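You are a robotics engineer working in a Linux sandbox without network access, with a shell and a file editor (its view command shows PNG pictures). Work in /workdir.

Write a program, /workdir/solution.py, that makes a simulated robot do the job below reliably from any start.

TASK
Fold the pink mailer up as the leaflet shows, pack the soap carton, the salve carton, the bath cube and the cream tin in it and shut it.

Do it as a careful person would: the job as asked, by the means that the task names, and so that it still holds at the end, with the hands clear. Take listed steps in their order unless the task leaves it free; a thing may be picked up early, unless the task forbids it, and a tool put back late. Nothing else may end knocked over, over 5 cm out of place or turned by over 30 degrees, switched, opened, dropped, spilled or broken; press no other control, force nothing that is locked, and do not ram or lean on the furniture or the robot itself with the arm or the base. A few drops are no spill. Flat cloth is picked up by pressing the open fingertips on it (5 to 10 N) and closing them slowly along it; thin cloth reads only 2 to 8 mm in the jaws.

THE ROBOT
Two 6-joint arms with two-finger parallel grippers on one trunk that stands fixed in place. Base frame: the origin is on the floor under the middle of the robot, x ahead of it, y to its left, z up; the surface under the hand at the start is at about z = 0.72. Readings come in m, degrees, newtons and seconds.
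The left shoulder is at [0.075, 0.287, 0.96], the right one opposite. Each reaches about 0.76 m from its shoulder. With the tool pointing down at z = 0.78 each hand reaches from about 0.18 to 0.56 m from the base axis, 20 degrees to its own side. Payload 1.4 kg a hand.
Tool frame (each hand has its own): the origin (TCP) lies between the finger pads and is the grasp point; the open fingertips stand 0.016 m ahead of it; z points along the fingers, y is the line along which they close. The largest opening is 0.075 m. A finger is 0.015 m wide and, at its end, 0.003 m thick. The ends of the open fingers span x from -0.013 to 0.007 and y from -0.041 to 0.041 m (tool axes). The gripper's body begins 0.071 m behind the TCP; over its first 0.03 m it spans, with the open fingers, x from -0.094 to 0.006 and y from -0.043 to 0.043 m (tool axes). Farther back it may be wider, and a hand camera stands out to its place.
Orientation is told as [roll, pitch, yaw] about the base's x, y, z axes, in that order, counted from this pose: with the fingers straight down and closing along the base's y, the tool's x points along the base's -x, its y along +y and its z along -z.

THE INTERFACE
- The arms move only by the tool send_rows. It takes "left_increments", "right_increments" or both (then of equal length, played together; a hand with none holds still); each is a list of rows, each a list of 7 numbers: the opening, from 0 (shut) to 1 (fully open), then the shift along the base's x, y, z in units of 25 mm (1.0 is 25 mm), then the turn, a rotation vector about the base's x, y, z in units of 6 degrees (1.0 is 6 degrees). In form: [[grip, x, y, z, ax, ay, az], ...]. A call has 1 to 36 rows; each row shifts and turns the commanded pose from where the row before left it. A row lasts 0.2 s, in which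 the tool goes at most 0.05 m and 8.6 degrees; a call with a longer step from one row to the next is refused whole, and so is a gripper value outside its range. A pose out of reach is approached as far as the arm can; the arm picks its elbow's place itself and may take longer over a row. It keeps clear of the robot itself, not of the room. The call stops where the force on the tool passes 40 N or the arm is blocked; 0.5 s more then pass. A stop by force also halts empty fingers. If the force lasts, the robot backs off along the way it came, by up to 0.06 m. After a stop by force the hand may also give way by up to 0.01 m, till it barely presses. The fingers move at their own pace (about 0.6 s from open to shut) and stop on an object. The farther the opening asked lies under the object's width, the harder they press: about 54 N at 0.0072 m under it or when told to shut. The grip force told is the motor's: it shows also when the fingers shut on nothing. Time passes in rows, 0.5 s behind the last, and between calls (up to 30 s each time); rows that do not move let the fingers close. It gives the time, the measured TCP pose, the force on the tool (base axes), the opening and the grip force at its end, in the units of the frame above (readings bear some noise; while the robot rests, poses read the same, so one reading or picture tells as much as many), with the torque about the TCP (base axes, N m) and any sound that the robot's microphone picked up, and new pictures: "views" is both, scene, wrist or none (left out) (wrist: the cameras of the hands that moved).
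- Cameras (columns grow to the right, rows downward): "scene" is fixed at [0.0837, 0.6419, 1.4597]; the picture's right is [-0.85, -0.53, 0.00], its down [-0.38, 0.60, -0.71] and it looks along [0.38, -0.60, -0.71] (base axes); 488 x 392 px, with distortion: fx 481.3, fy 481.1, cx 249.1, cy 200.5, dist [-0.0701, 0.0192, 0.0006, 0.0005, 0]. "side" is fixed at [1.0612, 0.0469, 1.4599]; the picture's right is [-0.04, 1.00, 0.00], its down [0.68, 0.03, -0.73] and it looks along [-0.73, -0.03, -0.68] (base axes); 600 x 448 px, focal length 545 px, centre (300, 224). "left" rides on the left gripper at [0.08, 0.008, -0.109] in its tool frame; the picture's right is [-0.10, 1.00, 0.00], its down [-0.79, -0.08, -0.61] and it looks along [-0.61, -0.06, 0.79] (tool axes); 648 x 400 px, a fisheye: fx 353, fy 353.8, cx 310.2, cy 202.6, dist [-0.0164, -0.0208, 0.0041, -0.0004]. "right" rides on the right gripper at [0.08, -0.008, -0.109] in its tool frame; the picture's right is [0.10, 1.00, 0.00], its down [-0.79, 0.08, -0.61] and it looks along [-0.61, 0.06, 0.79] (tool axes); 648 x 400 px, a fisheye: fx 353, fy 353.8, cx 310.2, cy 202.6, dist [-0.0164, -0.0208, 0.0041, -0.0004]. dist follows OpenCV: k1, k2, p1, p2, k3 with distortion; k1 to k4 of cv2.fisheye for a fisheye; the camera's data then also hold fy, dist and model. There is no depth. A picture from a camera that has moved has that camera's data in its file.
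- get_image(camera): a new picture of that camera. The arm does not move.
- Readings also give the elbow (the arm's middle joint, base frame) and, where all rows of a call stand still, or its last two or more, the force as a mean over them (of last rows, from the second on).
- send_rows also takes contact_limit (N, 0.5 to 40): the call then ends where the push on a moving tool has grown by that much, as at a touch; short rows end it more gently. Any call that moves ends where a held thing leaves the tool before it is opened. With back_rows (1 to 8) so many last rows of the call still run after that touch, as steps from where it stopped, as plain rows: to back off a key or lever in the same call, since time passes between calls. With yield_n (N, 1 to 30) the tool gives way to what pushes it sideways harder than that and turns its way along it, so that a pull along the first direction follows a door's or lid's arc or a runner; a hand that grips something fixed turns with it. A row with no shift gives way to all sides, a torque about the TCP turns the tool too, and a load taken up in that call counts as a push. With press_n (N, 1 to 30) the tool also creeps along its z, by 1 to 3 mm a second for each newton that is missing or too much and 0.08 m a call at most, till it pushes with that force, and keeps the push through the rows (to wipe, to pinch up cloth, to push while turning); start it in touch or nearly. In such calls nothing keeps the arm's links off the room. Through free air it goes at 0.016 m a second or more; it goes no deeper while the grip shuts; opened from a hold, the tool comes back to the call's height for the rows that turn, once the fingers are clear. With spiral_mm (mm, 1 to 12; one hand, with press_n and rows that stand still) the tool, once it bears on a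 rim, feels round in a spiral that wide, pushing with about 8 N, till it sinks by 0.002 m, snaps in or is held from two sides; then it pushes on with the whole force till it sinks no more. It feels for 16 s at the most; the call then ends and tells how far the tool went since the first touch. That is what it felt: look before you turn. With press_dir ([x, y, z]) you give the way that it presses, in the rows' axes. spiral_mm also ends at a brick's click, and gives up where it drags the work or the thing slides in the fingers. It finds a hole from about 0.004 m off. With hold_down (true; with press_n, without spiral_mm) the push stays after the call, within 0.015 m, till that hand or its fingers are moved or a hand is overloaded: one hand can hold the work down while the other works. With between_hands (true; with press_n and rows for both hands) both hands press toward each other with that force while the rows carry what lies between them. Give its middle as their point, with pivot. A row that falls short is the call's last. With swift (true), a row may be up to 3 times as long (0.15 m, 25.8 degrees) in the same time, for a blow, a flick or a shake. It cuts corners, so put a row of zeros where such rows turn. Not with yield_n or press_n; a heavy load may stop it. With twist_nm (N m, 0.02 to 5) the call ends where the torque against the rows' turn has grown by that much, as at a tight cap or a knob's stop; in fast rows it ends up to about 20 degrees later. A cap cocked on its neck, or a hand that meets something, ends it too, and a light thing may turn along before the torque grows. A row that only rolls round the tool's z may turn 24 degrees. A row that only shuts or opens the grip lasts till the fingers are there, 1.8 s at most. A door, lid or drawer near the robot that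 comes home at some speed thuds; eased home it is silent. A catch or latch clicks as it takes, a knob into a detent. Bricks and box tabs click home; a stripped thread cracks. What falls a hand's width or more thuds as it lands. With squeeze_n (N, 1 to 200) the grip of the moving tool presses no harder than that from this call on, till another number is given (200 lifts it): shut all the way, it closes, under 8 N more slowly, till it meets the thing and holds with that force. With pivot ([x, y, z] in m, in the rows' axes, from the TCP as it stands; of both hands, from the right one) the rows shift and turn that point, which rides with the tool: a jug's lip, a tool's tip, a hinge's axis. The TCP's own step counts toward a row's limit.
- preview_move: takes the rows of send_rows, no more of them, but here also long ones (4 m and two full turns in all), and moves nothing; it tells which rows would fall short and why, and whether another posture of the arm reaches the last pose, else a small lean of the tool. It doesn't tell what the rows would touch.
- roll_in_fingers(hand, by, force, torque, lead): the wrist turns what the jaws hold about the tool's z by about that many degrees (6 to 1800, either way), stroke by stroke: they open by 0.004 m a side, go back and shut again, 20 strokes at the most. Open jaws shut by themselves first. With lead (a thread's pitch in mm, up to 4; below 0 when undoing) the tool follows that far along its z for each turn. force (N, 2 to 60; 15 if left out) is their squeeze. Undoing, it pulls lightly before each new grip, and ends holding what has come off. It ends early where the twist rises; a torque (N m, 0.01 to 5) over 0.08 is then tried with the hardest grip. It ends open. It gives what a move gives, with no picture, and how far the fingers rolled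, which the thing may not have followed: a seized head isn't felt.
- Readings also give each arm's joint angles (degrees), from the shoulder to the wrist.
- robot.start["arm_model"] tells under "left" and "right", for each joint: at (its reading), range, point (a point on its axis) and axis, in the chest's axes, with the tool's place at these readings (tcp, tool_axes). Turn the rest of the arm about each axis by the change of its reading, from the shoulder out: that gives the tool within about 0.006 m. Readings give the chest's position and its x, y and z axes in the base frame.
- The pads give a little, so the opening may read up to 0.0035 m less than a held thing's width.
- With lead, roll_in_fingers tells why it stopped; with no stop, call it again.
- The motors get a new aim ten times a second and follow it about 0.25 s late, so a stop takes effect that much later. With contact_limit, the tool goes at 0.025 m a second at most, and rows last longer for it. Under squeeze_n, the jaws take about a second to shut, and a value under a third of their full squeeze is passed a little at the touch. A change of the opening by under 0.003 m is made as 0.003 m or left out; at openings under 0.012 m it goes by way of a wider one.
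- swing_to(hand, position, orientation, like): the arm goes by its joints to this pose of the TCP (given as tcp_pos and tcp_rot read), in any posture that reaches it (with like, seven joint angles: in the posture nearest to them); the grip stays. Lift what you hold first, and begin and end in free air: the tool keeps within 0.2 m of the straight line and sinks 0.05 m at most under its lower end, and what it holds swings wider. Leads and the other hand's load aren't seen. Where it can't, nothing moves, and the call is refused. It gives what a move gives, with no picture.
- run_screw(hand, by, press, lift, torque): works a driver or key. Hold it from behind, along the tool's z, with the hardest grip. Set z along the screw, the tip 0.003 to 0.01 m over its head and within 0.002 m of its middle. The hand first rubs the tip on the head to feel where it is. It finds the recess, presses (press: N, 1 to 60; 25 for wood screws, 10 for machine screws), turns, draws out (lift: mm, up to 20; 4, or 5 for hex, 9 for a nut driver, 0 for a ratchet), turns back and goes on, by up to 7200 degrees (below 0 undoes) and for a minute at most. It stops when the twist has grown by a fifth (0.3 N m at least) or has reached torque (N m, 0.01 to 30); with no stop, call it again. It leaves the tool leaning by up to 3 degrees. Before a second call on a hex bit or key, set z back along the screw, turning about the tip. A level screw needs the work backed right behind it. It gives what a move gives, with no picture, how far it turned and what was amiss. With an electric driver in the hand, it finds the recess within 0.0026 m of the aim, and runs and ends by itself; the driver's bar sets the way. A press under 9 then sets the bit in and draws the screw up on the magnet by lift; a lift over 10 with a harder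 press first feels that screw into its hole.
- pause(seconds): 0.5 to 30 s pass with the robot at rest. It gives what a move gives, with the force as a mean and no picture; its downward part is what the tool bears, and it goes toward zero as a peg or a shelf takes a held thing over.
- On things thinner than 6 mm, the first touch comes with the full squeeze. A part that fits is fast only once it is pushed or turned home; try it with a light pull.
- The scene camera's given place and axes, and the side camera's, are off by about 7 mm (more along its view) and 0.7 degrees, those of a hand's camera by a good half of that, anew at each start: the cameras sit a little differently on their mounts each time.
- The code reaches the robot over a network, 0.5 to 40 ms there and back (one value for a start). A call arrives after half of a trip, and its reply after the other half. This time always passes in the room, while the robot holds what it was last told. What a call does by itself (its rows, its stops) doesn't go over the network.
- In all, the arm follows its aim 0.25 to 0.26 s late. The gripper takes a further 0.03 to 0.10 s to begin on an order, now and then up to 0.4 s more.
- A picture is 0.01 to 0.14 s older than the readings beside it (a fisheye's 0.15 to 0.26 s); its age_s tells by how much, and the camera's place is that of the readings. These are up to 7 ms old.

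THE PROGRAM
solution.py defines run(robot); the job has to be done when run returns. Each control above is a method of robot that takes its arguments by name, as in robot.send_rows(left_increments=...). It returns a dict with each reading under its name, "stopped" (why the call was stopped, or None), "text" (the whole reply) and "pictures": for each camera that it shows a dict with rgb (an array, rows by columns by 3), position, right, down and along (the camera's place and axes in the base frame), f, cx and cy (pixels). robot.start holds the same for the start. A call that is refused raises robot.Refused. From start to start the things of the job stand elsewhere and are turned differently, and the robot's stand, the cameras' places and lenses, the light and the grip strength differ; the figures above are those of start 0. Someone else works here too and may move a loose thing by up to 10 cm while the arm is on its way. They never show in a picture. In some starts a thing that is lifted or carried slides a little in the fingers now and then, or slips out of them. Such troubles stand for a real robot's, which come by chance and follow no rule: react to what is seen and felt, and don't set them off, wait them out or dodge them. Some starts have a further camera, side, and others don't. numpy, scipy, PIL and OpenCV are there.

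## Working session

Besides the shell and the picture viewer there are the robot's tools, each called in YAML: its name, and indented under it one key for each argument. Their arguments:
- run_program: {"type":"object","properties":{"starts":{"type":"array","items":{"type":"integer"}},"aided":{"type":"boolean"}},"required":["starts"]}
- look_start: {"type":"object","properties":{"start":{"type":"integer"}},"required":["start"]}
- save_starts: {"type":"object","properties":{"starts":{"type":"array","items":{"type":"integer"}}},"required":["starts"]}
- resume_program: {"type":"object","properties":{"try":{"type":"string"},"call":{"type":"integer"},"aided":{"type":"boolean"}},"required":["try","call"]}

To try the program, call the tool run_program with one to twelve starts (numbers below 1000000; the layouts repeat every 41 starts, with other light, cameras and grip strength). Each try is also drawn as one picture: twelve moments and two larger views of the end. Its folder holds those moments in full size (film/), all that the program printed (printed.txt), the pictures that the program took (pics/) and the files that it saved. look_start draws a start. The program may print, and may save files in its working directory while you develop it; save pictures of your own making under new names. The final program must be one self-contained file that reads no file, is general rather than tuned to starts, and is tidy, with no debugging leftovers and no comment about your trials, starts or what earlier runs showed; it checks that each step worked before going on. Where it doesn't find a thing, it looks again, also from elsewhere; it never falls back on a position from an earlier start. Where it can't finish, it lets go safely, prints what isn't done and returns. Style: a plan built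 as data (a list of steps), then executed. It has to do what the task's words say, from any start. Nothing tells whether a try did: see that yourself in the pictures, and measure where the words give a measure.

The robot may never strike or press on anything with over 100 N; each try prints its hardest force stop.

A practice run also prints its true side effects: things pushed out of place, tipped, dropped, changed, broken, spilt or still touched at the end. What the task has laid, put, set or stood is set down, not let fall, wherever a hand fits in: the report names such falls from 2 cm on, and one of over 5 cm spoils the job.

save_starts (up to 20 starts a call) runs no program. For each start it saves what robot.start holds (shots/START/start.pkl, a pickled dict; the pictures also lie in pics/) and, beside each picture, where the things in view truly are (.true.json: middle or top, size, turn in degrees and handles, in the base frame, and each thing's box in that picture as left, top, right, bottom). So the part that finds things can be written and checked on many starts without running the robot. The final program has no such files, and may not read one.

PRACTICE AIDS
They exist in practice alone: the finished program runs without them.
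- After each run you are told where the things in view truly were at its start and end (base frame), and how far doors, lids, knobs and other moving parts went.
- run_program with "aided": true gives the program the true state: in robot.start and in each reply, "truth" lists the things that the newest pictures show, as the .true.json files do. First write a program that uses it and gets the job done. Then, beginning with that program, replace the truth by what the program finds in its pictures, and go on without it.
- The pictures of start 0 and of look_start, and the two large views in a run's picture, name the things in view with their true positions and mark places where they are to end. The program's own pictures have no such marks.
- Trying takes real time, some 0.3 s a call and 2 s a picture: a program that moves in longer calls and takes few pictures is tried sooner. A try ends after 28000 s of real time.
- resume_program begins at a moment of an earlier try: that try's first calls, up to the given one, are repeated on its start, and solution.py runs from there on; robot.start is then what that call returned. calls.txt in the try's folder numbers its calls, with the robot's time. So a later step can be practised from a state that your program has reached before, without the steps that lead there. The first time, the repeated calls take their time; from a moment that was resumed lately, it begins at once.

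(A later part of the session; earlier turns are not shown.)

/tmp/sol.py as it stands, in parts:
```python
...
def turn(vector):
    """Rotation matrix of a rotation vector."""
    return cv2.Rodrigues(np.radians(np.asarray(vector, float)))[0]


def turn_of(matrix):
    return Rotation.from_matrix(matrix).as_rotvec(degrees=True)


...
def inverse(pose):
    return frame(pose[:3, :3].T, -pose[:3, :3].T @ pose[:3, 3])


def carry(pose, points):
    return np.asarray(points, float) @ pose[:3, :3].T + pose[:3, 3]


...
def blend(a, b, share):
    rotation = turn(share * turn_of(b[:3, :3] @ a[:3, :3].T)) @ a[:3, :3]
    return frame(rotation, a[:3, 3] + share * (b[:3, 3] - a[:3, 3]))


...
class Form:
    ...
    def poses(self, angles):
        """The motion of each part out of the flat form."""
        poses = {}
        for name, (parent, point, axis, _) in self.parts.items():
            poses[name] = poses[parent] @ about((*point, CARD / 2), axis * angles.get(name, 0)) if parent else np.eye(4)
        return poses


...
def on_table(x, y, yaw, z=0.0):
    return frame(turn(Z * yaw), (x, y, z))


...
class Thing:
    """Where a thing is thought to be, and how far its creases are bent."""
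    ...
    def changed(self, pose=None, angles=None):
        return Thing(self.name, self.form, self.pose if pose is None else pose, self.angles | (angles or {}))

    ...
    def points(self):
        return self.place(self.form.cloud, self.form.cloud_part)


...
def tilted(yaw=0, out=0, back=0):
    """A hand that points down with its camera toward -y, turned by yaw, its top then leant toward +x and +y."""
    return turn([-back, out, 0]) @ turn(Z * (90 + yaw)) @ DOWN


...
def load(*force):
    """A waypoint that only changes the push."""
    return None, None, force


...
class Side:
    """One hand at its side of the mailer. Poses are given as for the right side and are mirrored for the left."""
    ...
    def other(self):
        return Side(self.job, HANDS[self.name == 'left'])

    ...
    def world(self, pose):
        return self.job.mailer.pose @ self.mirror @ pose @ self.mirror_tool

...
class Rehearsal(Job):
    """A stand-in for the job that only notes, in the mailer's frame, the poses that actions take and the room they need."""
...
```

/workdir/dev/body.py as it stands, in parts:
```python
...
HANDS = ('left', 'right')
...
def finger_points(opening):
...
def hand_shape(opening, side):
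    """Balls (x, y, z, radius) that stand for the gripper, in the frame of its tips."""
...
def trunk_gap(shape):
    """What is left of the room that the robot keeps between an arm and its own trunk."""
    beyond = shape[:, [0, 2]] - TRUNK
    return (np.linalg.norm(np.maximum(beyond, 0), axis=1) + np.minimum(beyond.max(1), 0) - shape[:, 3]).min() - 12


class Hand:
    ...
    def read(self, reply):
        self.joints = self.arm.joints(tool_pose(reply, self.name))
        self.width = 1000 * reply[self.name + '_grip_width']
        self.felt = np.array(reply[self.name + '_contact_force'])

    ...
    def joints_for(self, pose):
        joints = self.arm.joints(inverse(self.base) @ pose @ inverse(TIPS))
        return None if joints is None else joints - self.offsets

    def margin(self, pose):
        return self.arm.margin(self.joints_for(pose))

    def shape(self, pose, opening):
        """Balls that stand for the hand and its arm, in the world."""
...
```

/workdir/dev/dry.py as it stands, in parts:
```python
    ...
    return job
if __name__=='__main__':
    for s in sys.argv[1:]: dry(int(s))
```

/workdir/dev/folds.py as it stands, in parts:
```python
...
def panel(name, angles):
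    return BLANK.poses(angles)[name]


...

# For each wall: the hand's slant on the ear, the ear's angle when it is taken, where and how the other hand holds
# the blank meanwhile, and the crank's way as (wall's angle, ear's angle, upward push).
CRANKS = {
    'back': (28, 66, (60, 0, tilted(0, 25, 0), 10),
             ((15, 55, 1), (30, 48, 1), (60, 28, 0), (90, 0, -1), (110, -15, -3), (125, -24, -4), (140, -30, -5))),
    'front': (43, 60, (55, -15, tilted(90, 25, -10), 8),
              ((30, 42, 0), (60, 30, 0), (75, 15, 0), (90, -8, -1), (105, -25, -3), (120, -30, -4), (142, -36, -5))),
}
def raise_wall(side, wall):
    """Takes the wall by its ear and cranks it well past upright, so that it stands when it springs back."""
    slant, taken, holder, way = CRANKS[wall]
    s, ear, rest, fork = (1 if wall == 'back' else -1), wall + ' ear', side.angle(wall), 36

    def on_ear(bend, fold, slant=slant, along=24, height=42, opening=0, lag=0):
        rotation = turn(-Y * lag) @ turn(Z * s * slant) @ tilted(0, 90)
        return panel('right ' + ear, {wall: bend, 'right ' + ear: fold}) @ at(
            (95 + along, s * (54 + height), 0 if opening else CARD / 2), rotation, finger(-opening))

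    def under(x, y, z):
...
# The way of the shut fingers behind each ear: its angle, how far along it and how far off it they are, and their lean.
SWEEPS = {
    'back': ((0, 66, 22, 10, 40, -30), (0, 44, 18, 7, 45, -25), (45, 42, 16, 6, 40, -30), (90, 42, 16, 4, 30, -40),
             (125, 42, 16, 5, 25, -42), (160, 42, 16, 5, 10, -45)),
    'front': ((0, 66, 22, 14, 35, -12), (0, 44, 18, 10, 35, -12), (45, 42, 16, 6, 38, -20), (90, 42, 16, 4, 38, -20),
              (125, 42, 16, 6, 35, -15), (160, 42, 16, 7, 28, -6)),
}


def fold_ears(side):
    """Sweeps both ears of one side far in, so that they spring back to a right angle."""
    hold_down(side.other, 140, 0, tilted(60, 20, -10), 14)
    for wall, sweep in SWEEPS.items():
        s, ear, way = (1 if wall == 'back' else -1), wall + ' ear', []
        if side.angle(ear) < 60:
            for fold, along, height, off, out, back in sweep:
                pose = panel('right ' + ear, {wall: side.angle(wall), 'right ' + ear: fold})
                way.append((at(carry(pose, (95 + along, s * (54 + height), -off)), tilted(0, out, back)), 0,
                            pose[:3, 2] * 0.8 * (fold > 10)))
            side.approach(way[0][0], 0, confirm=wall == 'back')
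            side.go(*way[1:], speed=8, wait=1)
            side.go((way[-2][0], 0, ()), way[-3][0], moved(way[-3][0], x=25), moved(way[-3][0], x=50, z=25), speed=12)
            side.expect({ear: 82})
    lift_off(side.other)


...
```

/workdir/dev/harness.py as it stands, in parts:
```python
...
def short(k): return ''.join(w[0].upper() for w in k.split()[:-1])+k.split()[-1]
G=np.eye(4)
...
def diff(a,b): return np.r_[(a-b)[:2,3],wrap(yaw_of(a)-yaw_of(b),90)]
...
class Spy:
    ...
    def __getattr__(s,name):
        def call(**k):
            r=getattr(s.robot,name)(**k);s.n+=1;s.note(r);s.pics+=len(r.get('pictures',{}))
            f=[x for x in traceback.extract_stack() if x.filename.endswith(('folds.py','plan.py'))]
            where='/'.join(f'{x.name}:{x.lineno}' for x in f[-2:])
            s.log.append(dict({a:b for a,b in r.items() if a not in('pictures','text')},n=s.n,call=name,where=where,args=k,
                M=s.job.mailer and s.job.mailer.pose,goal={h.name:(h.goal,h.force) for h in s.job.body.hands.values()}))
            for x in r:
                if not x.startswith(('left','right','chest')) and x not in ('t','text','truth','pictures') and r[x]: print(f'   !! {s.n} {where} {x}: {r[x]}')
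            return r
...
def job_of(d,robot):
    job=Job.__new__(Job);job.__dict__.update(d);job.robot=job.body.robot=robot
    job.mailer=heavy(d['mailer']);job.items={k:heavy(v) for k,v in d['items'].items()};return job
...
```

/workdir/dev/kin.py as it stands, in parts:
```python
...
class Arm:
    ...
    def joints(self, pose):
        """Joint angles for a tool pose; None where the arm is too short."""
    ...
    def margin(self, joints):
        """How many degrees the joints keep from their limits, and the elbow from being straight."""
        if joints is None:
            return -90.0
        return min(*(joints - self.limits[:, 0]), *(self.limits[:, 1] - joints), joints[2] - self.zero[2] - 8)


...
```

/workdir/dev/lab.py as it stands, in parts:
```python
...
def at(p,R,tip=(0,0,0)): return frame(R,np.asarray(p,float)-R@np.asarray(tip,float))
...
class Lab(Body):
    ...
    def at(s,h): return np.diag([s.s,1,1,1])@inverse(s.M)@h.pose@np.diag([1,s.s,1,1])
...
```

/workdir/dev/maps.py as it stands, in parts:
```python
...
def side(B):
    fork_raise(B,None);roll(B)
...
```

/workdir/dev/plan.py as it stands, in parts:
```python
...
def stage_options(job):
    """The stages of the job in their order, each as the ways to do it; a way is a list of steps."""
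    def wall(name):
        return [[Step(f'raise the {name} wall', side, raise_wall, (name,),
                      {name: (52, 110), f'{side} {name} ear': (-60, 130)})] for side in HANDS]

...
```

```bash
cd /workdir/dev; cat > an.py <<'E'
# analysis helpers
from harness import *
import harness as H,glob
def run_dir(n,s): return glob.glob(f'/workdir/runs/{n:03d}_start{s}')[0]
def load_log(n,s): return pickle.load(open(run_dir(n,s)+'/log.pkl','rb'))
def load_state(n,s,i):
    S=pickle.load(open(run_dir(n,s)+f'/state_{i:02d}.pkl','rb'));H.G[:]=S['G']
    class R: start={'pictures':S['lenses']};Refused=RuntimeError
    return job_of(S['job'],R),S
def local(job,e,name,M=None):
    h=job.body.hands[name];h.read(e);M=e['M'] if M is None else M;m=np.diag([h.side,1,1,1])
    return m@inverse(M)@h.pose@np.diag([1,h.side,1,1]),m@inverse(M)@e['goal'][name][0]@np.diag([1,h.side,1,1])
def trace(n,s,a,b,i=0):
    job,S=load_state(n,s,i)
    for e in load_log(n,s):
        if a<=e['n']<=b and e['call']=='send_rows':
            o=f"{e['n']} {e['where'].split('/')[-1]}"
            for name in HANDS:
                if name+'_increments' in e['args']:
                    p,g=local(job,e,name);o+=f" {name[0]} {p[:3,3]} off {(p-g)[:3,3]} w {e[name+'_grip_width']*1000:.1f}"
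            print(o)
E
python3 - <<'E'
from an import *
trace(87,3,421,436)
job,S=load_state(87,3,3)
print(job.mailer.angles)
import folds
for wall_true in (70,78):
  for fold, along, height, off, out, back in SWEEPS['back']:
    pose = panel('right back ear', {'back': 78, 'right back ear': fold})
    T=at(carry(pose, (95 + along, (54 + height), -off)), tilted(0, out, back))
    pt=panel('right back ear', {'back': wall_true, 'right back ear': fold})
    q=carry(inverse(pt)@T,finger_points(0));k=(q[:,0]<146)&(q[:,0]>95)&(q[:,1]<110)
    print(wall_true,fold,T[:3,3],'z range of finger over ear',k.sum() and (q[k,2].min().round(1),q[k,2].max().round(1)))
E
grep -n "def .*ear" -A14 lab.py | sed -n 1,70p
```

```text
422 hold_down:21 l [142.3   1.1  27.6] off [ 2.3  1.1 -0.4] w 0.0
423 hold_down:22 l [143.5   0.2   3.8] off [3.5 0.2 0.8] w 0.0
424 fold_ears:114 r [159.6  69.   19. ] off [-1.4 -0.8 -1.4] w 0.0
428 fold_ears:115 r [55.9 40.4 22. ] off [-1.8  2.9  0.7] w 0.0
429 fold_ears:116 r [150.1  19.2  52.1] off [-0.3  2.8  1.1] w 0.0
430 fold_ears:114 r [161.6 -73.   20. ] off [ 0.6 -1.6 -1.8] w 0.0
431 fold_ears:115 r [ 57.1 -34.9  18.9] off [-1.3 -1.4 -0.6] w 0.0
432 fold_ears:116 r [148.5 -11.1  45.5] off [-1.8  2.7 -0.9] w 0.0
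433 lift_off:26 l [143.5   0.9  32.4] off [ 3.3  0.5 -0.6] w 0.0
434 carry_out:275 l [199.   37.8 174.4] off [1.9 3.7 4.4] w 0.0
435 carry_out:275 r [236.2  41.5 166.3] off [-0.  -0.8 -3.7] w 0.0
{'front': np.float64(84.35039354902648), 'back': np.float64(77.67607587392372), 'lid': np.float64(0.00016045611087998527), 'tuck': np.float64(1.2217250363068164e-05), 'right front ear': np.float64(5.36386163407296e-05), 'right back ear': np.float64(-5.9447600915819785e-05), 'right outer': np.float64(-0.00011267225752529507), 'right top': np.float64(-6.655461084253068e-05), 'right inner': np.float64(-5.9598845412503364e-05), 'right wing': np.float64(6.923085561829398e-05), 'left front ear': np.float64(88.0122231973768), 'left back ear': np.float64(91.18352535964664), 'left outer': np.float64(9.891661983661533e-05), 'left top': np.float64(5.779197104138832e-05), 'left inner': np.float64(5.292406739895766e-05), 'left wing': np.float64(8.858018917282802e-06)}
70 0 [161.   69.7  20.5] z range of finger over ear 0
70 0 [139.   65.9  17.2] z range of finger over ear (np.float64(-9.7), np.float64(11.1))
70 45 [129.9  33.4  22.1] z range of finger over ear (np.float64(-15.4), np.float64(2.4))
70 90 [100.4  16.2  25.7] z range of finger over ear (np.float64(-35.1), np.float64(-0.8))
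70 125 [76.1 20.1 24.9] z range of finger over ear (np.float64(-71.7), np.float64(-3.7))
70 160 [57.7 37.4 21.2] z range of finger over ear (np.float64(-73.6), np.float64(-4.1))
78 0 [161.   69.7  20.5] z range of finger over ear 0
78 0 [139.   65.9  17.2] z range of finger over ear (np.float64(-13.3), np.float64(7.7))
78 45 [129.9  33.4  22.1] z range of finger over ear (np.float64(-22.6), np.float64(0.9))
78 90 [100.4  16.2  25.7] z range of finger over ear (np.float64(-33.2), np.float64(-0.8))
78 125 [76.1 20.1 24.9] z range of finger over ear (np.float64(-68.7), np.float64(-2.1))
78 160 [57.7 37.4 21.2] z range of finger over ear (np.float64(-69.5), np.float64(-1.4))
82:    def clear(s,tag='',**A):
83-        s.A.update(A)
84-        if s.dry:
85-            from off import report
86-            print(tag,report(s.M,s.A,**{n:(inverse(s.M)@h.goal,h.opening) for n,h in s.hands.items()}),'lead',[round(np.linalg.norm((h.aim-h.arm.chain(h.wanted)[0])[:3,3])) for h in s.hands.values()])
87-def flip(B,h,edge,out,O0,span,roll,F=22,lift=2,N=10,toe=5,say=True):
88-    """edge: point on the card's edge; out: outward direction; O0: upright hand closing along out; span: anchor to edge"""
89-    out=np.asarray(out,float);s=np.sign(O0[:,1]@out);ax=np.cross(out,Z)
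90-    I=lambda w:(0,-s*w/2,0);U=lambda w:(0,s*w/2,0);n=h.name;key='own' if h is B.own else 'oth'
91-    p=np.asarray(edge,float)-span*out+[0,0,2.7];w=min(75,span+13);O=turn(ax*-math.degrees(2.7/span))@O0
92-    go=lambda path,**k:B.go(**{key:path},say=False,**k)
93-    f=lambda t:say and not B.dry and print(B.n,t,carry(B.at(h),I(h.width)).round(1),carry(B.at(h),U(h.width)).round(1),'w',round(h.width,1),B.reply[n+'_grasp_force'],end=' ')
94-    P=at(p,O,I(span));load=lambda a,b,O=O:push([0,0,-a],O,I(span))+push([0,0,-b],O,U(span))
95-    B.travel(h,frame(origin=Z*30)@P,w)
96-    go([frame(origin=Z*8)@P,P,(None,None,load(4,4))],speed=6,wait=1);f('set')
--
159:def pinch_ear(B,wall,sg,om,phi=0,holder=None):
160-    s=1 if wall=='back' else -1;n=wall+'_earR';cam=B.own.name
161-    w=36;tip=(0,-w/2,0);O=turn(Z*s*10)@mo(0,52,0);P=panel_poses({wall:phi})[wall]
162-    B.travel(B.own,P@at([160,s*88,14],O,tip),w)
163-    if holder: hold(B,*holder)
164-    dry(B)
165-    B.go('in',own=[P@at([150,s*87,5.5],O,tip),P@at([135,s*85,5.5],O,tip)],speed=6);dry(B)
166-    B.go('up',own=[E(wall,phi,a,g,38,36,w,rel) for a,rel,g in ((30,15,sg*.45),(45,10,sg*.7),(om,4,sg))]+[E(wall,phi,om,sg,w=w)],speed=6);dry(B,**{n:om})
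167-    B.go('shut',own=[(E(wall,phi,om,sg,w=w*k),w*k) for k in (.75,.5,.25,0)],wait=3);B.ang(cam)
168-def sweep(B,wall,keys,F=.8):
169-    s=1 if wall=='back' else -1;n=wall+' earR';phi=B.A[wall];path=[]
170-    for om,l,r,d,O in keys:
171-        P=panel_poses({wall:phi,n:om})[n];path.append((at(carry(P,[95+l,s*(54+r),-d]),O),0,P[:3,2]*F*(om>10)))
172-    B.travel(B.own,path[0][0],0);dry(B)
173-    if B.dry:
--
189:def ears(B):
190-    for wall,K in (('back',BK),('front',FK)):
191-        p=sweep(B,wall,K)
192-        B.go(own=[(p[-2][0],0,[0,0,0]),p[-3][0],frame(origin=[25,0,0])@p[-3][0],frame(origin=[50,0,25])@p[-3][0]],speed=12,say=False);B.ang(B.own.name);dry(B,**{wall+'_earR':81})
193-def fork_raise(B,holder):
194-    w=36;tip=(0,-w/2,0);O=mo(0,50,-8);v=0
195-    B.travel(B.own,at([235,v,14],O,tip),w);dry(B)
196-    if holder: hold(B,*holder)
197-    B.go('in',own=[at([225,v,5],O,tip),at([212,v,5],O,tip)],speed=6);dry(B)
198-    B.go('raise',own=[at(chain(o,t,t,44,v),O,tip) for o,t,O in ((6,10,mo(0,50,-8)),(25,11,mo(0,50,-10)),(50,10,mo(0,45,-15)),(75,10,mo(0,40,-20)),(90,14,mo(0,35,-25)))],speed=8);B.ang(B.own.name)
199-    B.go('off',own=[at(chain(70,10,10,44,v),mo(0,35,-25),tip),at(chain(40,9,9,44,v),mo(0,45,-15),tip),at(chain(40,9,9,75,v,10),mo(0,45,-15),tip)],speed=10);dry(B,outerR=42)
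200-def roll(B,o0=40,N=40):
201-    w=60;v=0;lv=-30;tip=lambda w:(0,w/2,0)
202-    B.travel(B.own,at(chain(o0,1,16,42,v,16),mo(0,42,-20),tip(w)),w);dry(B)
203-    path=[]
```

View /workdir/runs/087_start5/film.png

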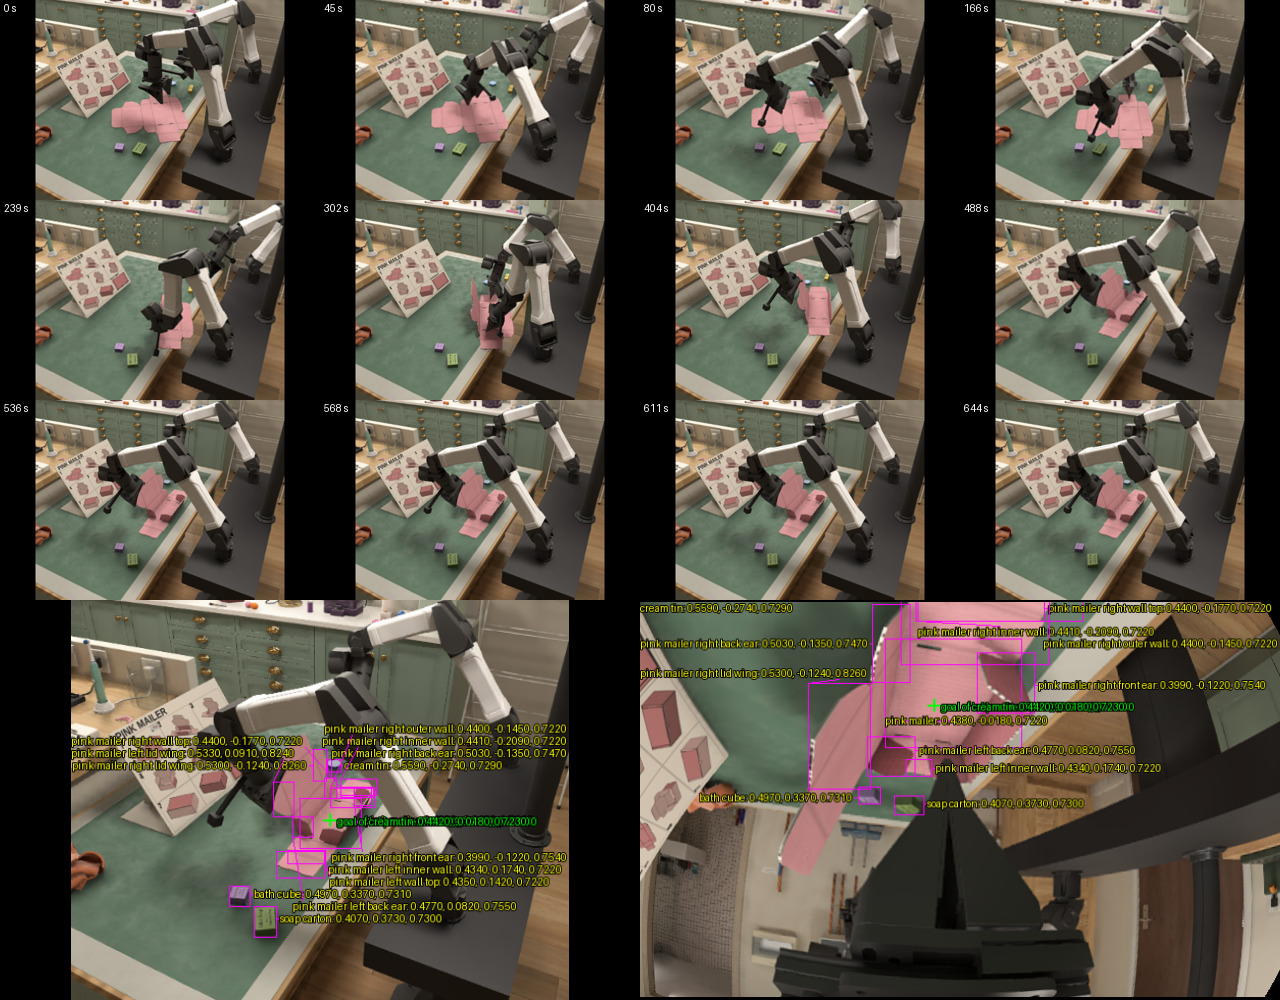

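```bash
cd /workdir/dev; cat >> an.py <<'E'
PARTS=list(BLANK.parts)
def label(hand,opening,i):
    n=len(hand_shape(2*round(float(opening)/2),hand.side));hs=hand_shape(2*round(float(opening)/2),hand.side)
    if i>=n: return ['upper','fore','wrist','yoke','link'][(i-n>=8)+(i-n>=17)+(i-n>=18)+(i-n>=19)]
    return str(hs[i].round().astype(int).tolist())
def clearances(hand,pose,opening,thing,skip=(),top=3,arm=True):
    if arm: s=hand.shape(pose,opening)
    else: hs=hand_shape(2*round(float(opening)/2),hand.side);s=np.c_[carry(pose,hs[:,:3]),hs[:,3]]
    out=[((s[:,2]-s[:,3]).min(),'table',label(hand,opening,(s[:,2]-s[:,3]).argmin()))]
    for k,name in enumerate(PARTS):
        if name in skip: continue
        d=cKDTree(thing.points[BLANK.cloud_part==k]).query(s[:,:3])[0]-s[:,3]-1.4;out.append((d.min(),short(name),label(hand,opening,d.argmin())))
    return ' '.join(f'{b}:{a:.0f}{c}' for a,b,c in sorted(out)[:top])
E
python3 - <<'E'
from an import *
for s,name in ((3,'left'),(5,'left'),(0,'right'),(6,'right')):
    job,S=load_state(87,s,0);L=load_log(87,s);e=[e for e in L if 'raise_wall' in e['where'] and e['call']=='pause'][0]
    M=e['M'];job.mailer=job.mailer.changed(M);side=Side(job,name);print(s,name,xy(M))
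    slant,taken,holder,way=CRANKS['back']
    for bend,fold,f in way[3:]:
        P=panel('right back ear',{'back':bend,'right back ear':fold})@at((95+24,54+42,CARD/2),turn(Z*slant)@tilted(0,90))
        t=job.mailer.changed(angles={'back':bend,name+' back ear':fold})
        print('  ',bend,side.hand.joints_for(side.world(P)).round(),clearances(side.hand,side.world(P),0,t,skip=[name+' back ear']))
    side.hand.read(e);P2=side.hand.pose;print('   actual off',diff(P2,side.world(P)),(P2-side.world(P))[2,3],turn_of(P2[:3,:3]@side.world(P)[:3,:3].T))
E
```

```text
3 left [373.  70. -69.]
   90 [ -5.  31. 141. -15.  31. -61.] Lwing:0[-46, 0, -43, 0] table:13[86, 8, -138, 19] back:20[-6, 0, 0, 0]
   110 [ -3.  28. 143. -10.  34. -89.] Lwing:3[-37, -10, -35, 0] back:20[-6, 0, 0, 0] lid:29[-6, 2, 0, 0]
   125 [   0.   25.  149.  -15.   40. -101.] Lwing:4[-46, -14, -43, 0] back:20[-6, 0, 0, 0] lid:29[-6, 2, 0, 0]
   140 [   5.   25.  158.  -32.   49. -107.] Lwing:6[-70, -23, -57, 0] back:20[-6, 0, 0, 0] lid:29[-6, 2, 0, 0]
   actual off [-7.6 -3.  -0.4] -2.6048186826644297 [-1.3  1.7 -0.5]
5 left [401.  32. -62.]
   90 [  4.  31. 151. -49.  43. -39.] Lwing:0[-46, 0, -43, 0] table:13[86, 8, -138, 19] back:20[-6, 0, 0, 0]
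   110 [  7.  28. 153. -43.  44. -65.] Lwing:3[-37, -10, -35, 0] back:20[-6, 0, 0, 0] lid:29[-6, 2, 0, 0]
   125 [ 12.  26. 156. -44.  52. -79.] Lwing:4[-46, -14, -43, 0] back:20[-6, 0, 0, 0] lid:29[-6, 2, 0, 0]
   140 [ 20.  27. 161. -54.  64. -87.] Lwing:6[-70, -23, -57, 0] back:20[-6, 0, 0, 0] lid:29[-6, 2, 0, 0]
   actual off [-8.4 -5.4 -1.3] -1.4049094331221283 [-1.6  1.8 -1.5]
0 right [ 348.   35. -115.]
   90 [ 21.  31. 160. -69.  51. -27.] Rwing:0[-46, 0, -43, 0] table:13[86, -8, -138, 19] back:20[-6, 0, 0, 0]
   110 [ 25.  28. 161. -64.  53. -52.] Rwing:3[-37, 10, -35, 0] back:20[-6, 0, 0, 0] lid:29[-6, -2, 0, 0]
   125 [ 31.  25. 163. -61.  62. -66.] Rwing:4[-46, 14, -43, 0] back:20[-6, 0, 0, 0] lid:29[-6, -2, 0, 0]
   140 [ 41.  28. 165. -66.  75. -74.] Rwing:6[-70, 23, -57, 0] back:20[-6, 0, 0, 0] lid:29[-6, -2, 0, 0]
   actual off [-8.2  0.4 -0.2] -2.6544469475692907 [0.2 2.  0.4]
6 right [ 365.   -4. -103.]
   90 [  8.  32. 140. -28.  35. -52.] Rwing:0[-46, 0, -43, 0] table:13[86, -8, -138, 19] back:20[-6, 0, 0, 0]
   110 [ 11.  29. 142. -22.  37. -79.] Rwing:3[-37, 10, -35, 0] back:20[-6, 0, 0, 0] lid:29[-6, -2, 0, 0]
   125 [ 14.  26. 147. -26.  44. -93.] Rwing:4[-46, 14, -43, 0] back:20[-6, 0, 0, 0] lid:29[-6, -2, 0, 0]
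   140 [  20.   26.  154.  -39.   53. -100.] Rwing:6[-70, 23, -57, 0] back:20[-6, 0, 0, 0] lid:29[-6, -2, 0, 0]
   actual off [-8.2  0.7 -0.3] -2.486379133420286 [0.6 2.4 0.2]
```

```bash
cd /workdir/dev; cat > /tmp/t.py <<'E'
from an import *
job,S=load_state(87,6,3);job.mailer=job.mailer.changed(on_table(420,-10,-90));side=Side(job,'right')
def test(wall,sweep,phi=73):
    s=1 if wall=='back' else -1;ear='right '+wall+' ear';way=[]
    for fold, along, height, off, out, back in sweep:
        pose = panel(ear, {wall: phi, ear: fold})
        way.append((fold,at(carry(pose, (95 + along, s*(54 + height), -off)), tilted(0, out, back))))
    for (f0,a),(f1,b) in zip(way,way[1:]):
        for sh in (0.5,1):
            T=blend(a,b,sh);fp=carry(T,finger_points(0));best=None
            # the least ear angle at which the finger is wholly behind it, and the overlap along it
            for f in range(-30,200,2):
                q=carry(inverse(panel(ear,{wall:phi,ear:f})),fp);k=(q[:,0]<145)&(q[:,0]>90)&(s*q[:,1]<110)&(s*q[:,1]>55)
                if k.any() and q[k,2].max()<0 and q[k,2].max()>-8: best=(f,round(145-q[k,0].min()));break
            A={'back':phi,'front':phi,'right back ear':82*(wall=='front'),'right front ear':0,'left back ear':82,'left front ear':82}
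            print(f'{f0+sh*(f1-f0):4.0f}',T[:3,3],'ear pushed to',best,'m',round(side.hand.margin(side.world(T))),clearances(side.hand,side.world(T),0,job.mailer.changed(angles=A),skip=[ear,'bottom','right outer','right top','right inner']))
if __name__=='__main__':
    test('back',SWEEPS['back']);print();test('front',SWEEPS['front']);print()
    test('back',((0, 66, 22, 16, 48, -14), (0, 38, 20, 14, 50, -14),(20,37,18,8,48,-18), (50, 38, 16, 6, 42, -28), (90, 40, 16, 4, 30, -40),(125, 42, 16, 5, 25, -42), (160, 42, 16, 5, 10, -45)))
E
python3 - < /tmp/t.py
```

```text
   0 [150.   69.3  17.6] ear pushed to None m 50 table:13[6, -2, 0, 0] Rwing:20[-59, 66, -68, 0] back:51[6, 2, 0, 0]
   0 [139.   67.2  16.1] ear pushed to (6, 9) m 48 table:10[10, -66, -68, 0] Rwing:13[-59, 66, -68, 0] back:40[6, 2, 0, 0]
  22 [134.4  51.2  20. ] ear pushed to (28, 14) m 51 Rwing:14[-94, 66, -68, 0] table:16[6, -2, 0, 0] back:37[0, 2, 0, 0]
  45 [129.9  35.2  23.8] ear pushed to (48, 12) m 47 table:20[6, -2, 0, 0] Rwing:22[-94, 47, -68, 0] back:39[-6, 2, 0, 0]
  68 [115.1  26.9  26.4] ear pushed to (68, 15) m 41 table:22[6, -2, 0, 0] Rwing:31[-94, 28, -68, 0] back:34[-6, 2, 0, 0]
  90 [100.3  18.5  28.9] ear pushed to (90, 12) m 36 table:24[6, -2, 0, 0] back:37[-6, -2, 0, 0] RFear:39[10, 9, -88, 0]
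 108 [88.2 20.4 28.4] ear pushed to (106, 14) m 38 table:24[6, -2, 0, 0] back:35[-6, -2, 0, 0] RFear:36[10, -9, -88, 0]
 125 [76.1 22.3 27.8] ear pushed to (122, 16) m 39 table:23[6, -2, 0, 0] back:33[-6, -2, 0, 0] RFear:35[10, -9, -88, 0]
 142 [66.9 30.8 25.2] ear pushed to (142, 21) m 44 table:20[6, -2, 0, 0] back:25[-6, -2, 0, 0] Rwing:30[-94, -47, -68, 0]
 160 [57.7 39.2 22.6] ear pushed to (158, 24) m 50 back:16[-6, -2, 0, 0] table:18[6, -2, 0, 0] front:25[50, -8, -138, 7]

   0 [150.  -72.6  16.6] ear pushed to None m 39 table:14[6, -2, 0, 0] front:52[-6, 2, 0, 0] RBear:81[-70, 23, -57, 0]
   0 [139.  -70.1  15.2] ear pushed to (4, 10) m 39 table:13[6, -2, 0, 0] front:41[-6, 2, 0, 0] RBear:70[-70, 23, -57, 0]
  22 [134.4 -52.7  19.5] ear pushed to (26, 16) m 39 table:17[6, -2, 0, 0] front:36[6, 2, 0, 0] RBear:61[-12, 4, -7, 0]
  45 [129.9 -35.2  23.8] ear pushed to (46, 14) m 39 table:20[6, -2, 0, 0] front:36[6, 2, 0, 0] RBear:45[-6, 2, 0, 0]
  68 [115.1 -26.9  26.4] ear pushed to (68, 18) m 42 table:23[6, -2, 0, 0] front:31[6, 2, 0, 0] RBear:32[-6, 2, 0, 0]
  90 [100.3 -18.5  28.9] ear pushed to (88, 23) m 44 RBear:20[-12, -4, -7, 0] table:26[6, -2, 0, 0] front:34[7, 5, -15, 0]
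 108 [ 88.6 -20.1  28.4] ear pushed to (108, 42) m 48 RBear:17[-28, 0, -25, 0] table:25[6, -2, 0, 0] front:30[9, 14, -43, 0]
 125 [ 76.9 -21.7  27.9] ear pushed to (126, 52) m 51 RBear:13[-37, -10, -35, 0] table:25[6, -2, 0, 0] Rwing:28[-94, -9, -68, 0]
 142 [ 67.7 -29.6  25.5] ear pushed to (144, 54) m 56 RBear:11[-46, -14, -43, 0] front:23[6, -4, -7, 0] table:23[6, -2, 0, 0]Traceback (most recent call last):
  File "<stdin>", line 18, in <module>
  File "<stdin>", line 16, in test
  File "/workdir/dev/an.py", line 33, in clearances
    d=cKDTree(thing.points[BLANK.cloud_part==k]).query(s[:,:3])[0]-s[:,3]-1.4;out.append((d.min(),short(name),label(hand,opening,d.argmin())))
                                                                                                              ~~~~~^^^^^^^^^^^^^^^^^^^^^^^^^
  File "/workdir/dev/an.py", line 25, in label
    if i>=n: return ['upper','fore','wrist','yoke','link'][(i-n>=8)+(i-n>=17)+(i-n>=18)+(i-n>=19)]
                    ~~~~~~~~~~~~~~~~~~~~~~~~~~~~~~~~~~~~~~^^^^^^^^^^^^^^^^^^^^^^^^^^^^^^^^^^^^^^^^
TypeError: list indices must be integers or slices, not numpy.bool
```

```bash
cd /workdir/dev; sed -i 's/\[(i-n>=8)+(i-n>=17)+(i-n>=18)+(i-n>=19)\]/[sum(int(i-n>=k) for k in (8,17,18,19))]/' an.py; cat > /tmp/t2.py <<'E'
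from an import *
job,S=load_state(87,6,3);job.mailer=job.mailer.changed(on_table(420,-10,-90));side=Side(job,'right')
hs=hand_shape(0,1);fp=finger_points(0)
for wall in ('back','front'):
  s=1 if wall=='back' else -1;ear='right '+wall+' ear';phi=73
  t=Thing('m',BLANK,np.eye(4),{'back':phi,'front':phi,'right back ear':82*(wall=='front'),'left back ear':82,'left front ear':82})
  tree=cKDTree(t.points[BLANK.cloud_part!=PARTS.index(ear)])
  for fold in (0,25,50,90):
    P=panel(ear,{wall:phi,ear:fold});res=[]
    for along,height,out,back in itertools.product((28,32,36,40,44),(14,18,22,26,30),range(20,70,5),range(-45,15,5)):
        T=at(carry(P,(95+along,s*(54+height),0)),tilted(0,out,back));q=carry(inverse(P)@T,fp);k=(q[:,0]<149)&(s*q[:,1]<113)
        off=q[k,2].max()+(7 if fold==0 else 0);T=at(carry(P,(95+along,s*(54+height),-off)),T[:3,:3])
        p=carry(T,hs[:,:3]);c=min((tree.query(p)[0]-hs[:,3]-1.4).min(),(p[:,2]-hs[:,3]).min()+4)
        res.append((round(min(c,14)+min(145-q[:,0].min(),20)*.5-off*.15,1),round(c),round(145-q[:,0].min()),(fold,along,height,round(off),out,back)))
    print(wall,*sorted(res)[::-1][:4],sep='\n   ')
E
python3 - < /tmp/t2.py
```

```text
back
   (np.float64(16.6), 13, 11, (0, 40, 30, 17, 55, 0))
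   (np.float64(16.3), 12, 15, (0, 36, 30, 20, 55, 0))
   (np.float64(16.0), 10, 20, (0, 32, 30, 24, 55, -10))
   (np.float64(15.8), 11, 16, (0, 36, 30, 22, 55, -5))
back
   (np.float64(21.5), 17, 20, (25, 32, 30, 17, 45, -30))
   (np.float64(21.5), 14, 24, (25, 28, 30, 17, 45, -30))
   (np.float64(21.2), 14, 24, (25, 28, 30, 18, 45, -35))
   (np.float64(21.1), 18, 20, (25, 32, 30, 19, 40, -35))
back
   (np.float64(23.2), 19, 21, (50, 32, 30, 6, 50, -25))
   (np.float64(23.2), 18, 25, (50, 28, 30, 6, 50, -25))
   (np.float64(23.2), 17, 21, (50, 32, 30, 6, 50, -30))
   (np.float64(23.2), 17, 21, (50, 32, 30, 6, 45, -25))
back
   (np.float64(23.6), 29, 38, (90, 44, 30, 3, 45, -30))
   (np.float64(23.6), 27, 38, (90, 44, 26, 3, 45, -30))
   (np.float64(23.6), 27, 35, (90, 44, 26, 3, 40, -30))
   (np.float64(23.6), 27, 35, (90, 44, 22, 3, 40, -30))
front
   (np.float64(21.5), 24, 30, (0, 28, 30, 17, 20, -45))
   (np.float64(21.5), 24, 26, (0, 32, 30, 17, 20, -45))
   (np.float64(21.5), 24, 25, (0, 28, 30, 17, 25, -45))
   (np.float64(21.5), 24, 22, (0, 36, 30, 17, 20, -45))
front
   (np.float64(23.3), 25, 24, (25, 32, 30, 5, 40, -45))
   (np.float64(23.3), 25, 20, (25, 36, 30, 5, 40, -45))
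   (np.float64(23.3), 23, 28, (25, 28, 30, 5, 40, -45))
   (np.float64(23.3), 21, 24, (25, 32, 26, 5, 40, -45))
front
   (np.float64(23.5), 31, 29, (50, 44, 30, 4, 40, -45))
   (np.float64(23.5), 30, 33, (50, 40, 30, 4, 40, -45))
   (np.float64(23.5), 29, 37, (50, 36, 30, 4, 40, -45))
   (np.float64(23.5), 27, 29, (50, 44, 26, 4, 40, -45))
front
   (np.float64(23.8), 21, 28, (90, 28, 30, 2, 50, 0))
   (np.float64(23.8), 21, 28, (90, 28, 30, 1, 55, 0))
   (np.float64(23.8), 21, 28, (90, 28, 26, 2, 50, 0))
   (np.float64(23.8), 21, 24, (90, 32, 30, 2, 50, 0))
```

```bash
cd /workdir/dev; python3 - <<'E'
s=open('folds.py').read()
a=s.index("SWEEPS = {");b=s.index("def fold_ears")
s=s[:a]+"""SWEEPS = {
    'back': ((0, 66, 28, 20, 55, -5), (0, 35, 28, 20, 55, -5), (25, 33, 26, 13, 50, -20), (50, 35, 22, 6, 45, -27),
             (90, 41, 17, 4, 32, -38), (125, 42, 16, 5, 25, -42), (160, 42, 16, 5, 10, -45)),
    'front': ((0, 66, 24, 18, 32, -26), (0, 34, 24, 18, 32, -26), (45, 38, 20, 6, 38, -26), (90, 42, 16, 4, 38, -20),
              (125, 42, 16, 6, 35, -15), (160, 42, 16, 7, 28, -6)),
}


"""+s[b:]
s=s.replace("'back': (28, 66, (60","'back': (28, 32, 66, (60").replace("'front': (43, 60, (55","'front': (43, 24, 60, (55")
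s=s.replace("# For each wall: the hand's slant on the ear, the ear's angle when it is taken, where and how the other hand holds\n# the blank meanwhile, and","# For each wall: the hand's slant on the ear, how far along it and at what angle it is taken, where and how the other\n# hand holds the blank meanwhile, and")
s=s.replace("slant, taken, holder, way = CRANKS[wall]","slant, along, taken, holder, way = CRANKS[wall]").replace("along=24, height=42,","along=along, height=41,")
open('folds.py','w').write(s)
E
cat > /tmp/t.py <<'E'
from an import *
job,S=load_state(87,3,2)
steps=stage_options(job)[2][0]
R=Rehearsal(job);per=[]
for st in steps:
    n=len(R.poses);st.action(Side(R,st.side),*st.arguments);per.append((st.title,list(R.poses[n:])))
def worst(stance,poses):
    out=[]
    for hand,local,op in poses:
        T=stance@local;j=hand.joints_for(T)
        if j is None: out.append((-90,hand.name[0],local[:3,3].round().tolist(),'reach'));continue
        m=np.r_[j-hand.arm.limits[:,0],hand.arm.limits[:,1]-j,j[2]-hand.arm.zero[2]-8,trunk_gap(hand.shape(T,op))/1.5];k=m.argmin()
        out.append((round(m[k]),hand.name[0],local[:3,3].round().tolist(),['lo','hi','el'][k//6]+str(k%6+1) if k<13 else 'trunk'))
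    return min(out)
for pl in ((380,-8,-90),(400,-8,-90),(420,-8,-90),(430,-8,-90),(450,-8,-90),(410,-8,-82),(410,-8,-98),(410,30,-90),(410,-50,-90)):
    print(pl)
    for t,p in per:
        w=worst(on_table(*pl),p)
        if w[0]<13: print('    ',t,w)
print(job.body.left.arm.limits,job.body.left.arm.zero,job.body.left.arm.lengths)
E
python3 - < /tmp/t.py
```

```text
(380, -8, -90)
     fold the left ears in (-10, 'l', [-161.0, -76.0, 23.0], 'trunk')
     fold the right ears in (-10, 'r', [129.0, -76.0, 23.0], 'trunk')
     fold the right side wall (10, 'l', [-71.0, 0.0, 62.0], 'hi6')
     shut the lid (10, 'l', [-180.0, 30.0, 123.0], 'lo6')
(400, -8, -90)
     fold the left ears in (3, 'l', [-161.0, -76.0, 23.0], 'trunk')
     fold the right ears in (3, 'r', [129.0, -76.0, 23.0], 'trunk')
     fold the right side wall (11, 'l', [-71.0, 0.0, 62.0], 'hi6')
     shut the lid (11, 'l', [-180.0, 30.0, 123.0], 'lo6')
(420, -8, -90)
     fold the right side wall (12, 'l', [-71.0, 0.0, 62.0], 'hi6')
     shut the lid (12, 'l', [-180.0, 30.0, 123.0], 'lo6')
(430, -8, -90)
     fold the right side wall (12, 'l', [-69.0, 0.0, 51.0], 'hi6')
     shut the lid (-3, 'l', [-25.0, 90.0, 50.0], 'el1')
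(450, -8, -90)
     shut the lid (-90, 'l', [-25.0, 85.0, 45.0], 'reach')
(410, -8, -82)
     fold the left ears in (-10, 'l', [-161.0, -76.0, 23.0], 'trunk')
     fold the right side wall (-1, 'l', [-70.0, 0.0, 58.0], 'hi6')
     shut the lid (-2, 'r', [147.0, 93.0, 112.0], 'hi4')
(410, -8, -98)
     fold the right ears in (-10, 'r', [161.0, -76.0, 23.0], 'trunk')
     shut the lid (-90, 'l', [-25.0, 85.0, 45.0], 'reach')
(410, 30, -90)
     fold the left ears in (10, 'l', [-161.0, -76.0, 23.0], 'trunk')
     fold the right ears in (10, 'r', [129.0, -76.0, 23.0], 'trunk')
     shut the lid (-7, 'l', [-180.0, 30.0, 123.0], 'lo6')
(410, -50, -90)
     fold the left ears in (10, 'l', [-161.0, -76.0, 23.0], 'trunk')
     fold the right ears in (10, 'r', [129.0, -76.0, 23.0], 'trunk')
     lift the end of the left side (12, 'l', [-188.0, -26.0, 19.0], 'hi4')
     fold the right side wall (3, 'l', [-69.0, 0.0, 51.0], 'hi6')
     shut the lid (6, 'r', [147.0, 93.0, 112.0], 'lo6')
[[-148.  173.]
 [ -88.  118.]
 [   2.  175.]
 [ -88.   88.]
 [   2.  178.]
 [-118.  118.]] [  0.   -0.   13.8 -13.7  90.    0. ] [np.float64(264.0310587790763), np.float64(252.29524371259959), np.float64(73.92643601338128)]
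```

```bash
cd /workdir/dev; python3 - <<'E'
s=open('kin.py').read()
s=s.replace('''        """How many degrees the joints keep from their limits, and the elbow from being straight."""
        if joints is None:
            return -90.0
        return min(*(joints - self.limits[:, 0]), *(self.limits[:, 1] - joints), joints[2] - self.zero[2] - 8)''','''        """How many degrees the joints keep from their limits, or steps of 2 mm the arm from its full length."""
        if joints is None:
            return -90.0
        spare = sum(self.lengths[:2]) * (1 - math.cos(math.radians(joints[2] - self.zero[2]) / 2))
        return min(*(joints - self.limits[:, 0]), *(self.limits[:, 1] - joints), spare / 2)''')
open('kin.py','w').write(s)
E
cat > /tmp/t2.py <<'E'
from an import *
job,S=load_state(87,6,3);job.mailer=job.mailer.changed(on_table(410,-10,-90));side=Side(job,'right');other=side.other
fp=finger_points(0);ear='right front ear';P=panel(ear,{'front':73})
for out,back in ((35,-12),(35,-5),(25,-12),(45,-12),(45,0),(32,-26)):
    T=at(carry(P,(95+34,-(54+26),0)),tilted(0,out,back));q=carry(inverse(P)@T,fp);k=(q[:,0]<149)&(-q[:,1]<113);off=q[k,2].max()+7
    T=at(carry(P,(95+34,-(54+26),-off)),T[:3,:3]);print(out,back,round(off),T[:3,3],round(trunk_gap(side.hand.shape(side.world(T),0))))
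t=job.mailer.changed(angles={'back':90,'front':90,'lid':28,'tuck':116,'left wing':100,'right wing':100,**{f'{s} {c}':90 for s in HANDS for c in('outer','top','inner','front ear','back ear')}})
job.mailer=t
for p,r in (((25,85,45),(0,48,5)),((10,70,32),(0,48,5)),((8,62,32),(0,48,5)),((8,62,32),(0,58,5)),((8,62,32),(0,58,0)),((20,62,32),(0,58,0)),((30,62,32),(0,58,0)),((30,62,32),(0,48,0)),((50,76,42),(0,58,2)),((50,76,42),(0,48,5)),((8,62,32),(-15,55,5)),((8,62,32),(15,55,5))):
    T=other.world(at(p,tilted(*r)));print(p,r,round(other.hand.margin(T)),other.hand.joints_for(T).round(),clearances(other.hand,T,0,t,top=4))
E
python3 - < /tmp/t2.py; grep -n "def backstop" -A22 lab.py
```

```text
35 -12 46 [ 129.  -107.3   12.2] 6
35 -5 60 [ 129.  -120.6    8.2] 7
25 -12 47 [ 129.  -107.8   12.1] 5
45 -12 36 [129.  -97.6  15.2] 17
45 0 52 [ 129.  -112.3   10.7] 26
32 -26 30 [129.  -91.9  16.9] -2
(25, 85, 45) (0, 48, 5) 19 [16. 69. 58. 41. 43. 25.] Louter:24[10, 47, -68, 0] back:24[6, -2, 0, 0] lid:24[8, 8, -25, 0] LBear:26[10, 28, -63, 0]
(10, 70, 32) (0, 48, 5) 25 [18. 67. 65. 34. 43. 28.] LBear:9[10, 47, -68, 0] back:9[10, 47, -68, 0] Louter:9[10, 66, -68, 0] lid:9[10, 28, -68, 0]
(8, 62, 32) (0, 48, 5) 29 [19. 65. 69. 31. 43. 28.] back:1[6, 0, 0, 0] lid:2[10, 28, -68, 0] Louter:3[10, 66, -68, 0] LBear:4[10, 47, -68, 0]
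(8, 62, 32) (0, 58, 5) 32 [17. 67. 73. 21. 34. 30.] back:1[6, 0, 0, 0] Louter:1[10, 28, -88, 0] lid:2[8, -10, -35, 0] LBear:3[10, 47, -68, 0]
(8, 62, 32) (0, 58, 0) 34 [17. 62. 82.  9. 36. 34.] lid:-1[8, -10, -35, 0] back:-0[9, 0, -50, 0] Linner:0[10, 47, -68, 0] Louter:1[10, 28, -88, 0]
(20, 62, 32) (0, 58, 0) 33 [16. 62. 83. 11. 35. 31.] back:-1[8, -10, -35, 0] lid:-0[9, 0, -50, 0] Linner:0[10, 28, -68, 0] LBear:2[10, 28, -68, 0]
(30, 62, 32) (0, 58, 0) 33 [15. 62. 83. 12. 35. 30.] back:-1[8, -10, -35, 0] Louter:-0[10, 28, -63, 0] lid:-0[9, 0, -50, 0] Linner:0[10, 9, -68, 0]
(30, 62, 32) (0, 48, 0) 42 [17. 60. 80. 22. 45. 28.] back:-0[8, -8, -25, 0] Louter:-0[10, 28, -68, 0] lid:0[9, 0, -43, 0] LBear:1[10, 28, -63, 0]
(50, 76, 42) (0, 58, 2) 31 [12. 64. 74. 25. 33. 23.] Louter:12[9, 17, -50, 0] LBear:13[9, 14, -43, 0] back:13[9, 14, -43, 0] lid:14[8, 0, -35, 0]
(50, 76, 42) (0, 48, 5) 25 [14. 66. 65. 40. 42. 21.] Louter:14[9, 17, -50, 0] back:15[6, 2, 0, 0] lid:15[8, 10, -35, 0] LBear:16[9, 14, -43, 0]
(8, 62, 32) (-15, 55, 5) 34 [17. 67. 73. 23. 36. 43.] table:-7[-94, 66, -68, 0] back:-0[7, 5, -15, 0] Louter:1[10, 66, -68, 0] Linner:1[10, 47, -68, 0]
(8, 62, 32) (15, 55, 5) 33 [18. 65. 72. 24. 37. 16.] lid:-1[8, -10, -35, 0] back:0[6, -2, 0, 0] Louter:9[10, 28, -88, 0] LBear:10[10, 28, -88, 0]
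389:def backstop(B):
390-    O=mo(0,-48,5);B.travel(B.oth,at([-25,85,45],O),0);B.go('stop',oth=[at([-10,70,32],O),at([-8,62,32],O)],speed=6);dry(B)
391-def carry_lid(B,u=20):
392-    for k,F in (((45,122,25,30,u),[0,1.5,-4.5]),((58,122,30,30,u),[0,3,-3.5]),((64,122,33,30,u),[0,3.5,-3]),((70,122,36,30,u),[0,3.5,-3])):
393-        B.go(str(k),own=[(*wedge(*k),F)],speed=5);B.ang('side');dry(B,k[0],lid=k[0],tuck=k[1])
394-def press_lid(B,u=20):
395-    for k,F in (((72,25,26,u,50),[0,0,-3]),((76,15,24,u),[0,0,-4]),((84,12,24,u),[0,0,-5]),((90,10,24,u),[0,0,-12]),((90,10,24,u),[0,0,0]),((60,10,24,u),[0,0,0])):
396-        B.go(str(k)+str(F),own=[(*on_lid(*k),F)],speed=4,wait=1);B.ang('side');dry(B,k[0],lid=k[0],tuck=95)
```

```bash
cd /workdir/dev; cat > /tmp/t2.py <<'E'
from an import *
job,S=load_state(87,6,3);job.mailer=job.mailer.changed(on_table(400,-10,-90));side=Side(job,'right')
hs=hand_shape(0,1);fp=finger_points(0)
wall='front';s=-1;ear='right '+wall+' ear';phi=73
t=Thing('m',BLANK,np.eye(4),{'back':phi,'front':phi,'right back ear':82*(wall=='front'),'left back ear':82,'left front ear':82})
tree=cKDTree(t.points[BLANK.cloud_part!=PARTS.index(ear)])
for fold in (0,45):
  P=panel(ear,{wall:phi,ear:fold})
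  for yaw in (-60,-30,0,30,60,90):
    res=[]
    for along,height,out,back in itertools.product((34,),(22,30),range(10,70,10),range(-35,15,5)):
        T=at(carry(P,(95+along,s*(54+height),0)),tilted(yaw,out,back));q=carry(inverse(P)@T,fp);k=(q[:,0]<149)&(s*q[:,1]<113)
        off=q[k,2].max()+(7 if fold==0 else 0);T=at(carry(P,(95+along,s*(54+height),-off)),T[:3,:3])
        p=carry(T,hs[:,:3]);c=min((tree.query(p)[0]-hs[:,3]-1.4).min(),(p[:,2]-hs[:,3]).min()+4)
        W=side.world(T);m=side.hand.margin(W);g=trunk_gap(side.hand.shape(W,0)) if m>0 else -99
        res.append((round(float(min(c,14,m,g/1.5)-off*.15),1),round(c),round(m),round(g),(fold,along,height,round(off),yaw,out,back)))
    print(*sorted(res)[::-1][:2])
E
python3 - < /tmp/t2.py
```

```text
(11.8, 23, 16, 29, (0, 34, 30, 15, -60, 30, -25)) (11.8, 15, 16, 30, (0, 34, 22, 15, -60, 30, -25))
(10.1, 18, 30, 24, (0, 34, 30, 26, -30, 40, -10)) (9.8, 24, 31, 23, (0, 34, 30, 28, -30, 30, -10))
(5.6, 14, 34, 17, (0, 34, 30, 39, 0, 50, -5)) (2.4, 8, 39, 26, (0, 34, 30, 40, 0, 50, 0))
(8.8, 19, 21, 22, (0, 34, 30, 35, 30, 50, -15)) (8.5, 18, 26, 28, (0, 34, 30, 37, 30, 50, -10))
(11.7, 23, 16, 36, (0, 34, 30, 15, 60, 20, -35)) (11.7, 18, 23, 31, (0, 34, 30, 15, 60, 10, -35))
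(12.6, 20, 15, 39, (0, 34, 30, 9, 90, 20, -35)) (12.6, 19, 16, 36, (0, 34, 22, 9, 90, 20, -35))
(13.5, 27, 24, 60, (45, 34, 30, 4, -60, 30, -25)) (13.5, 27, 20, 54, (45, 34, 30, 4, -60, 30, -30))
(13.6, 27, 19, 27, (45, 34, 30, 3, -30, 40, -35)) (13.6, 20, 20, 29, (45, 34, 22, 3, -30, 40, -35))
(13.4, 21, 19, 32, (45, 34, 30, 4, 0, 50, -35)) (13.3, 28, 22, 33, (45, 34, 30, 5, 0, 40, -30))
(13.4, 17, 16, 49, (45, 34, 30, 4, 30, 50, -35)) (13.3, 28, 24, 60, (45, 34, 30, 5, 30, 50, -25))
(13.3, 28, 14, 57, (45, 34, 30, 5, 60, 40, -35)) (13.3, 27, 20, 60, (45, 34, 30, 5, 60, 50, -25))
(13.4, 14, 23, 60, (45, 34, 30, 4, 90, 60, -15)) (13.3, 28, 25, 60, (45, 34, 30, 5, 90, 50, -15))
```

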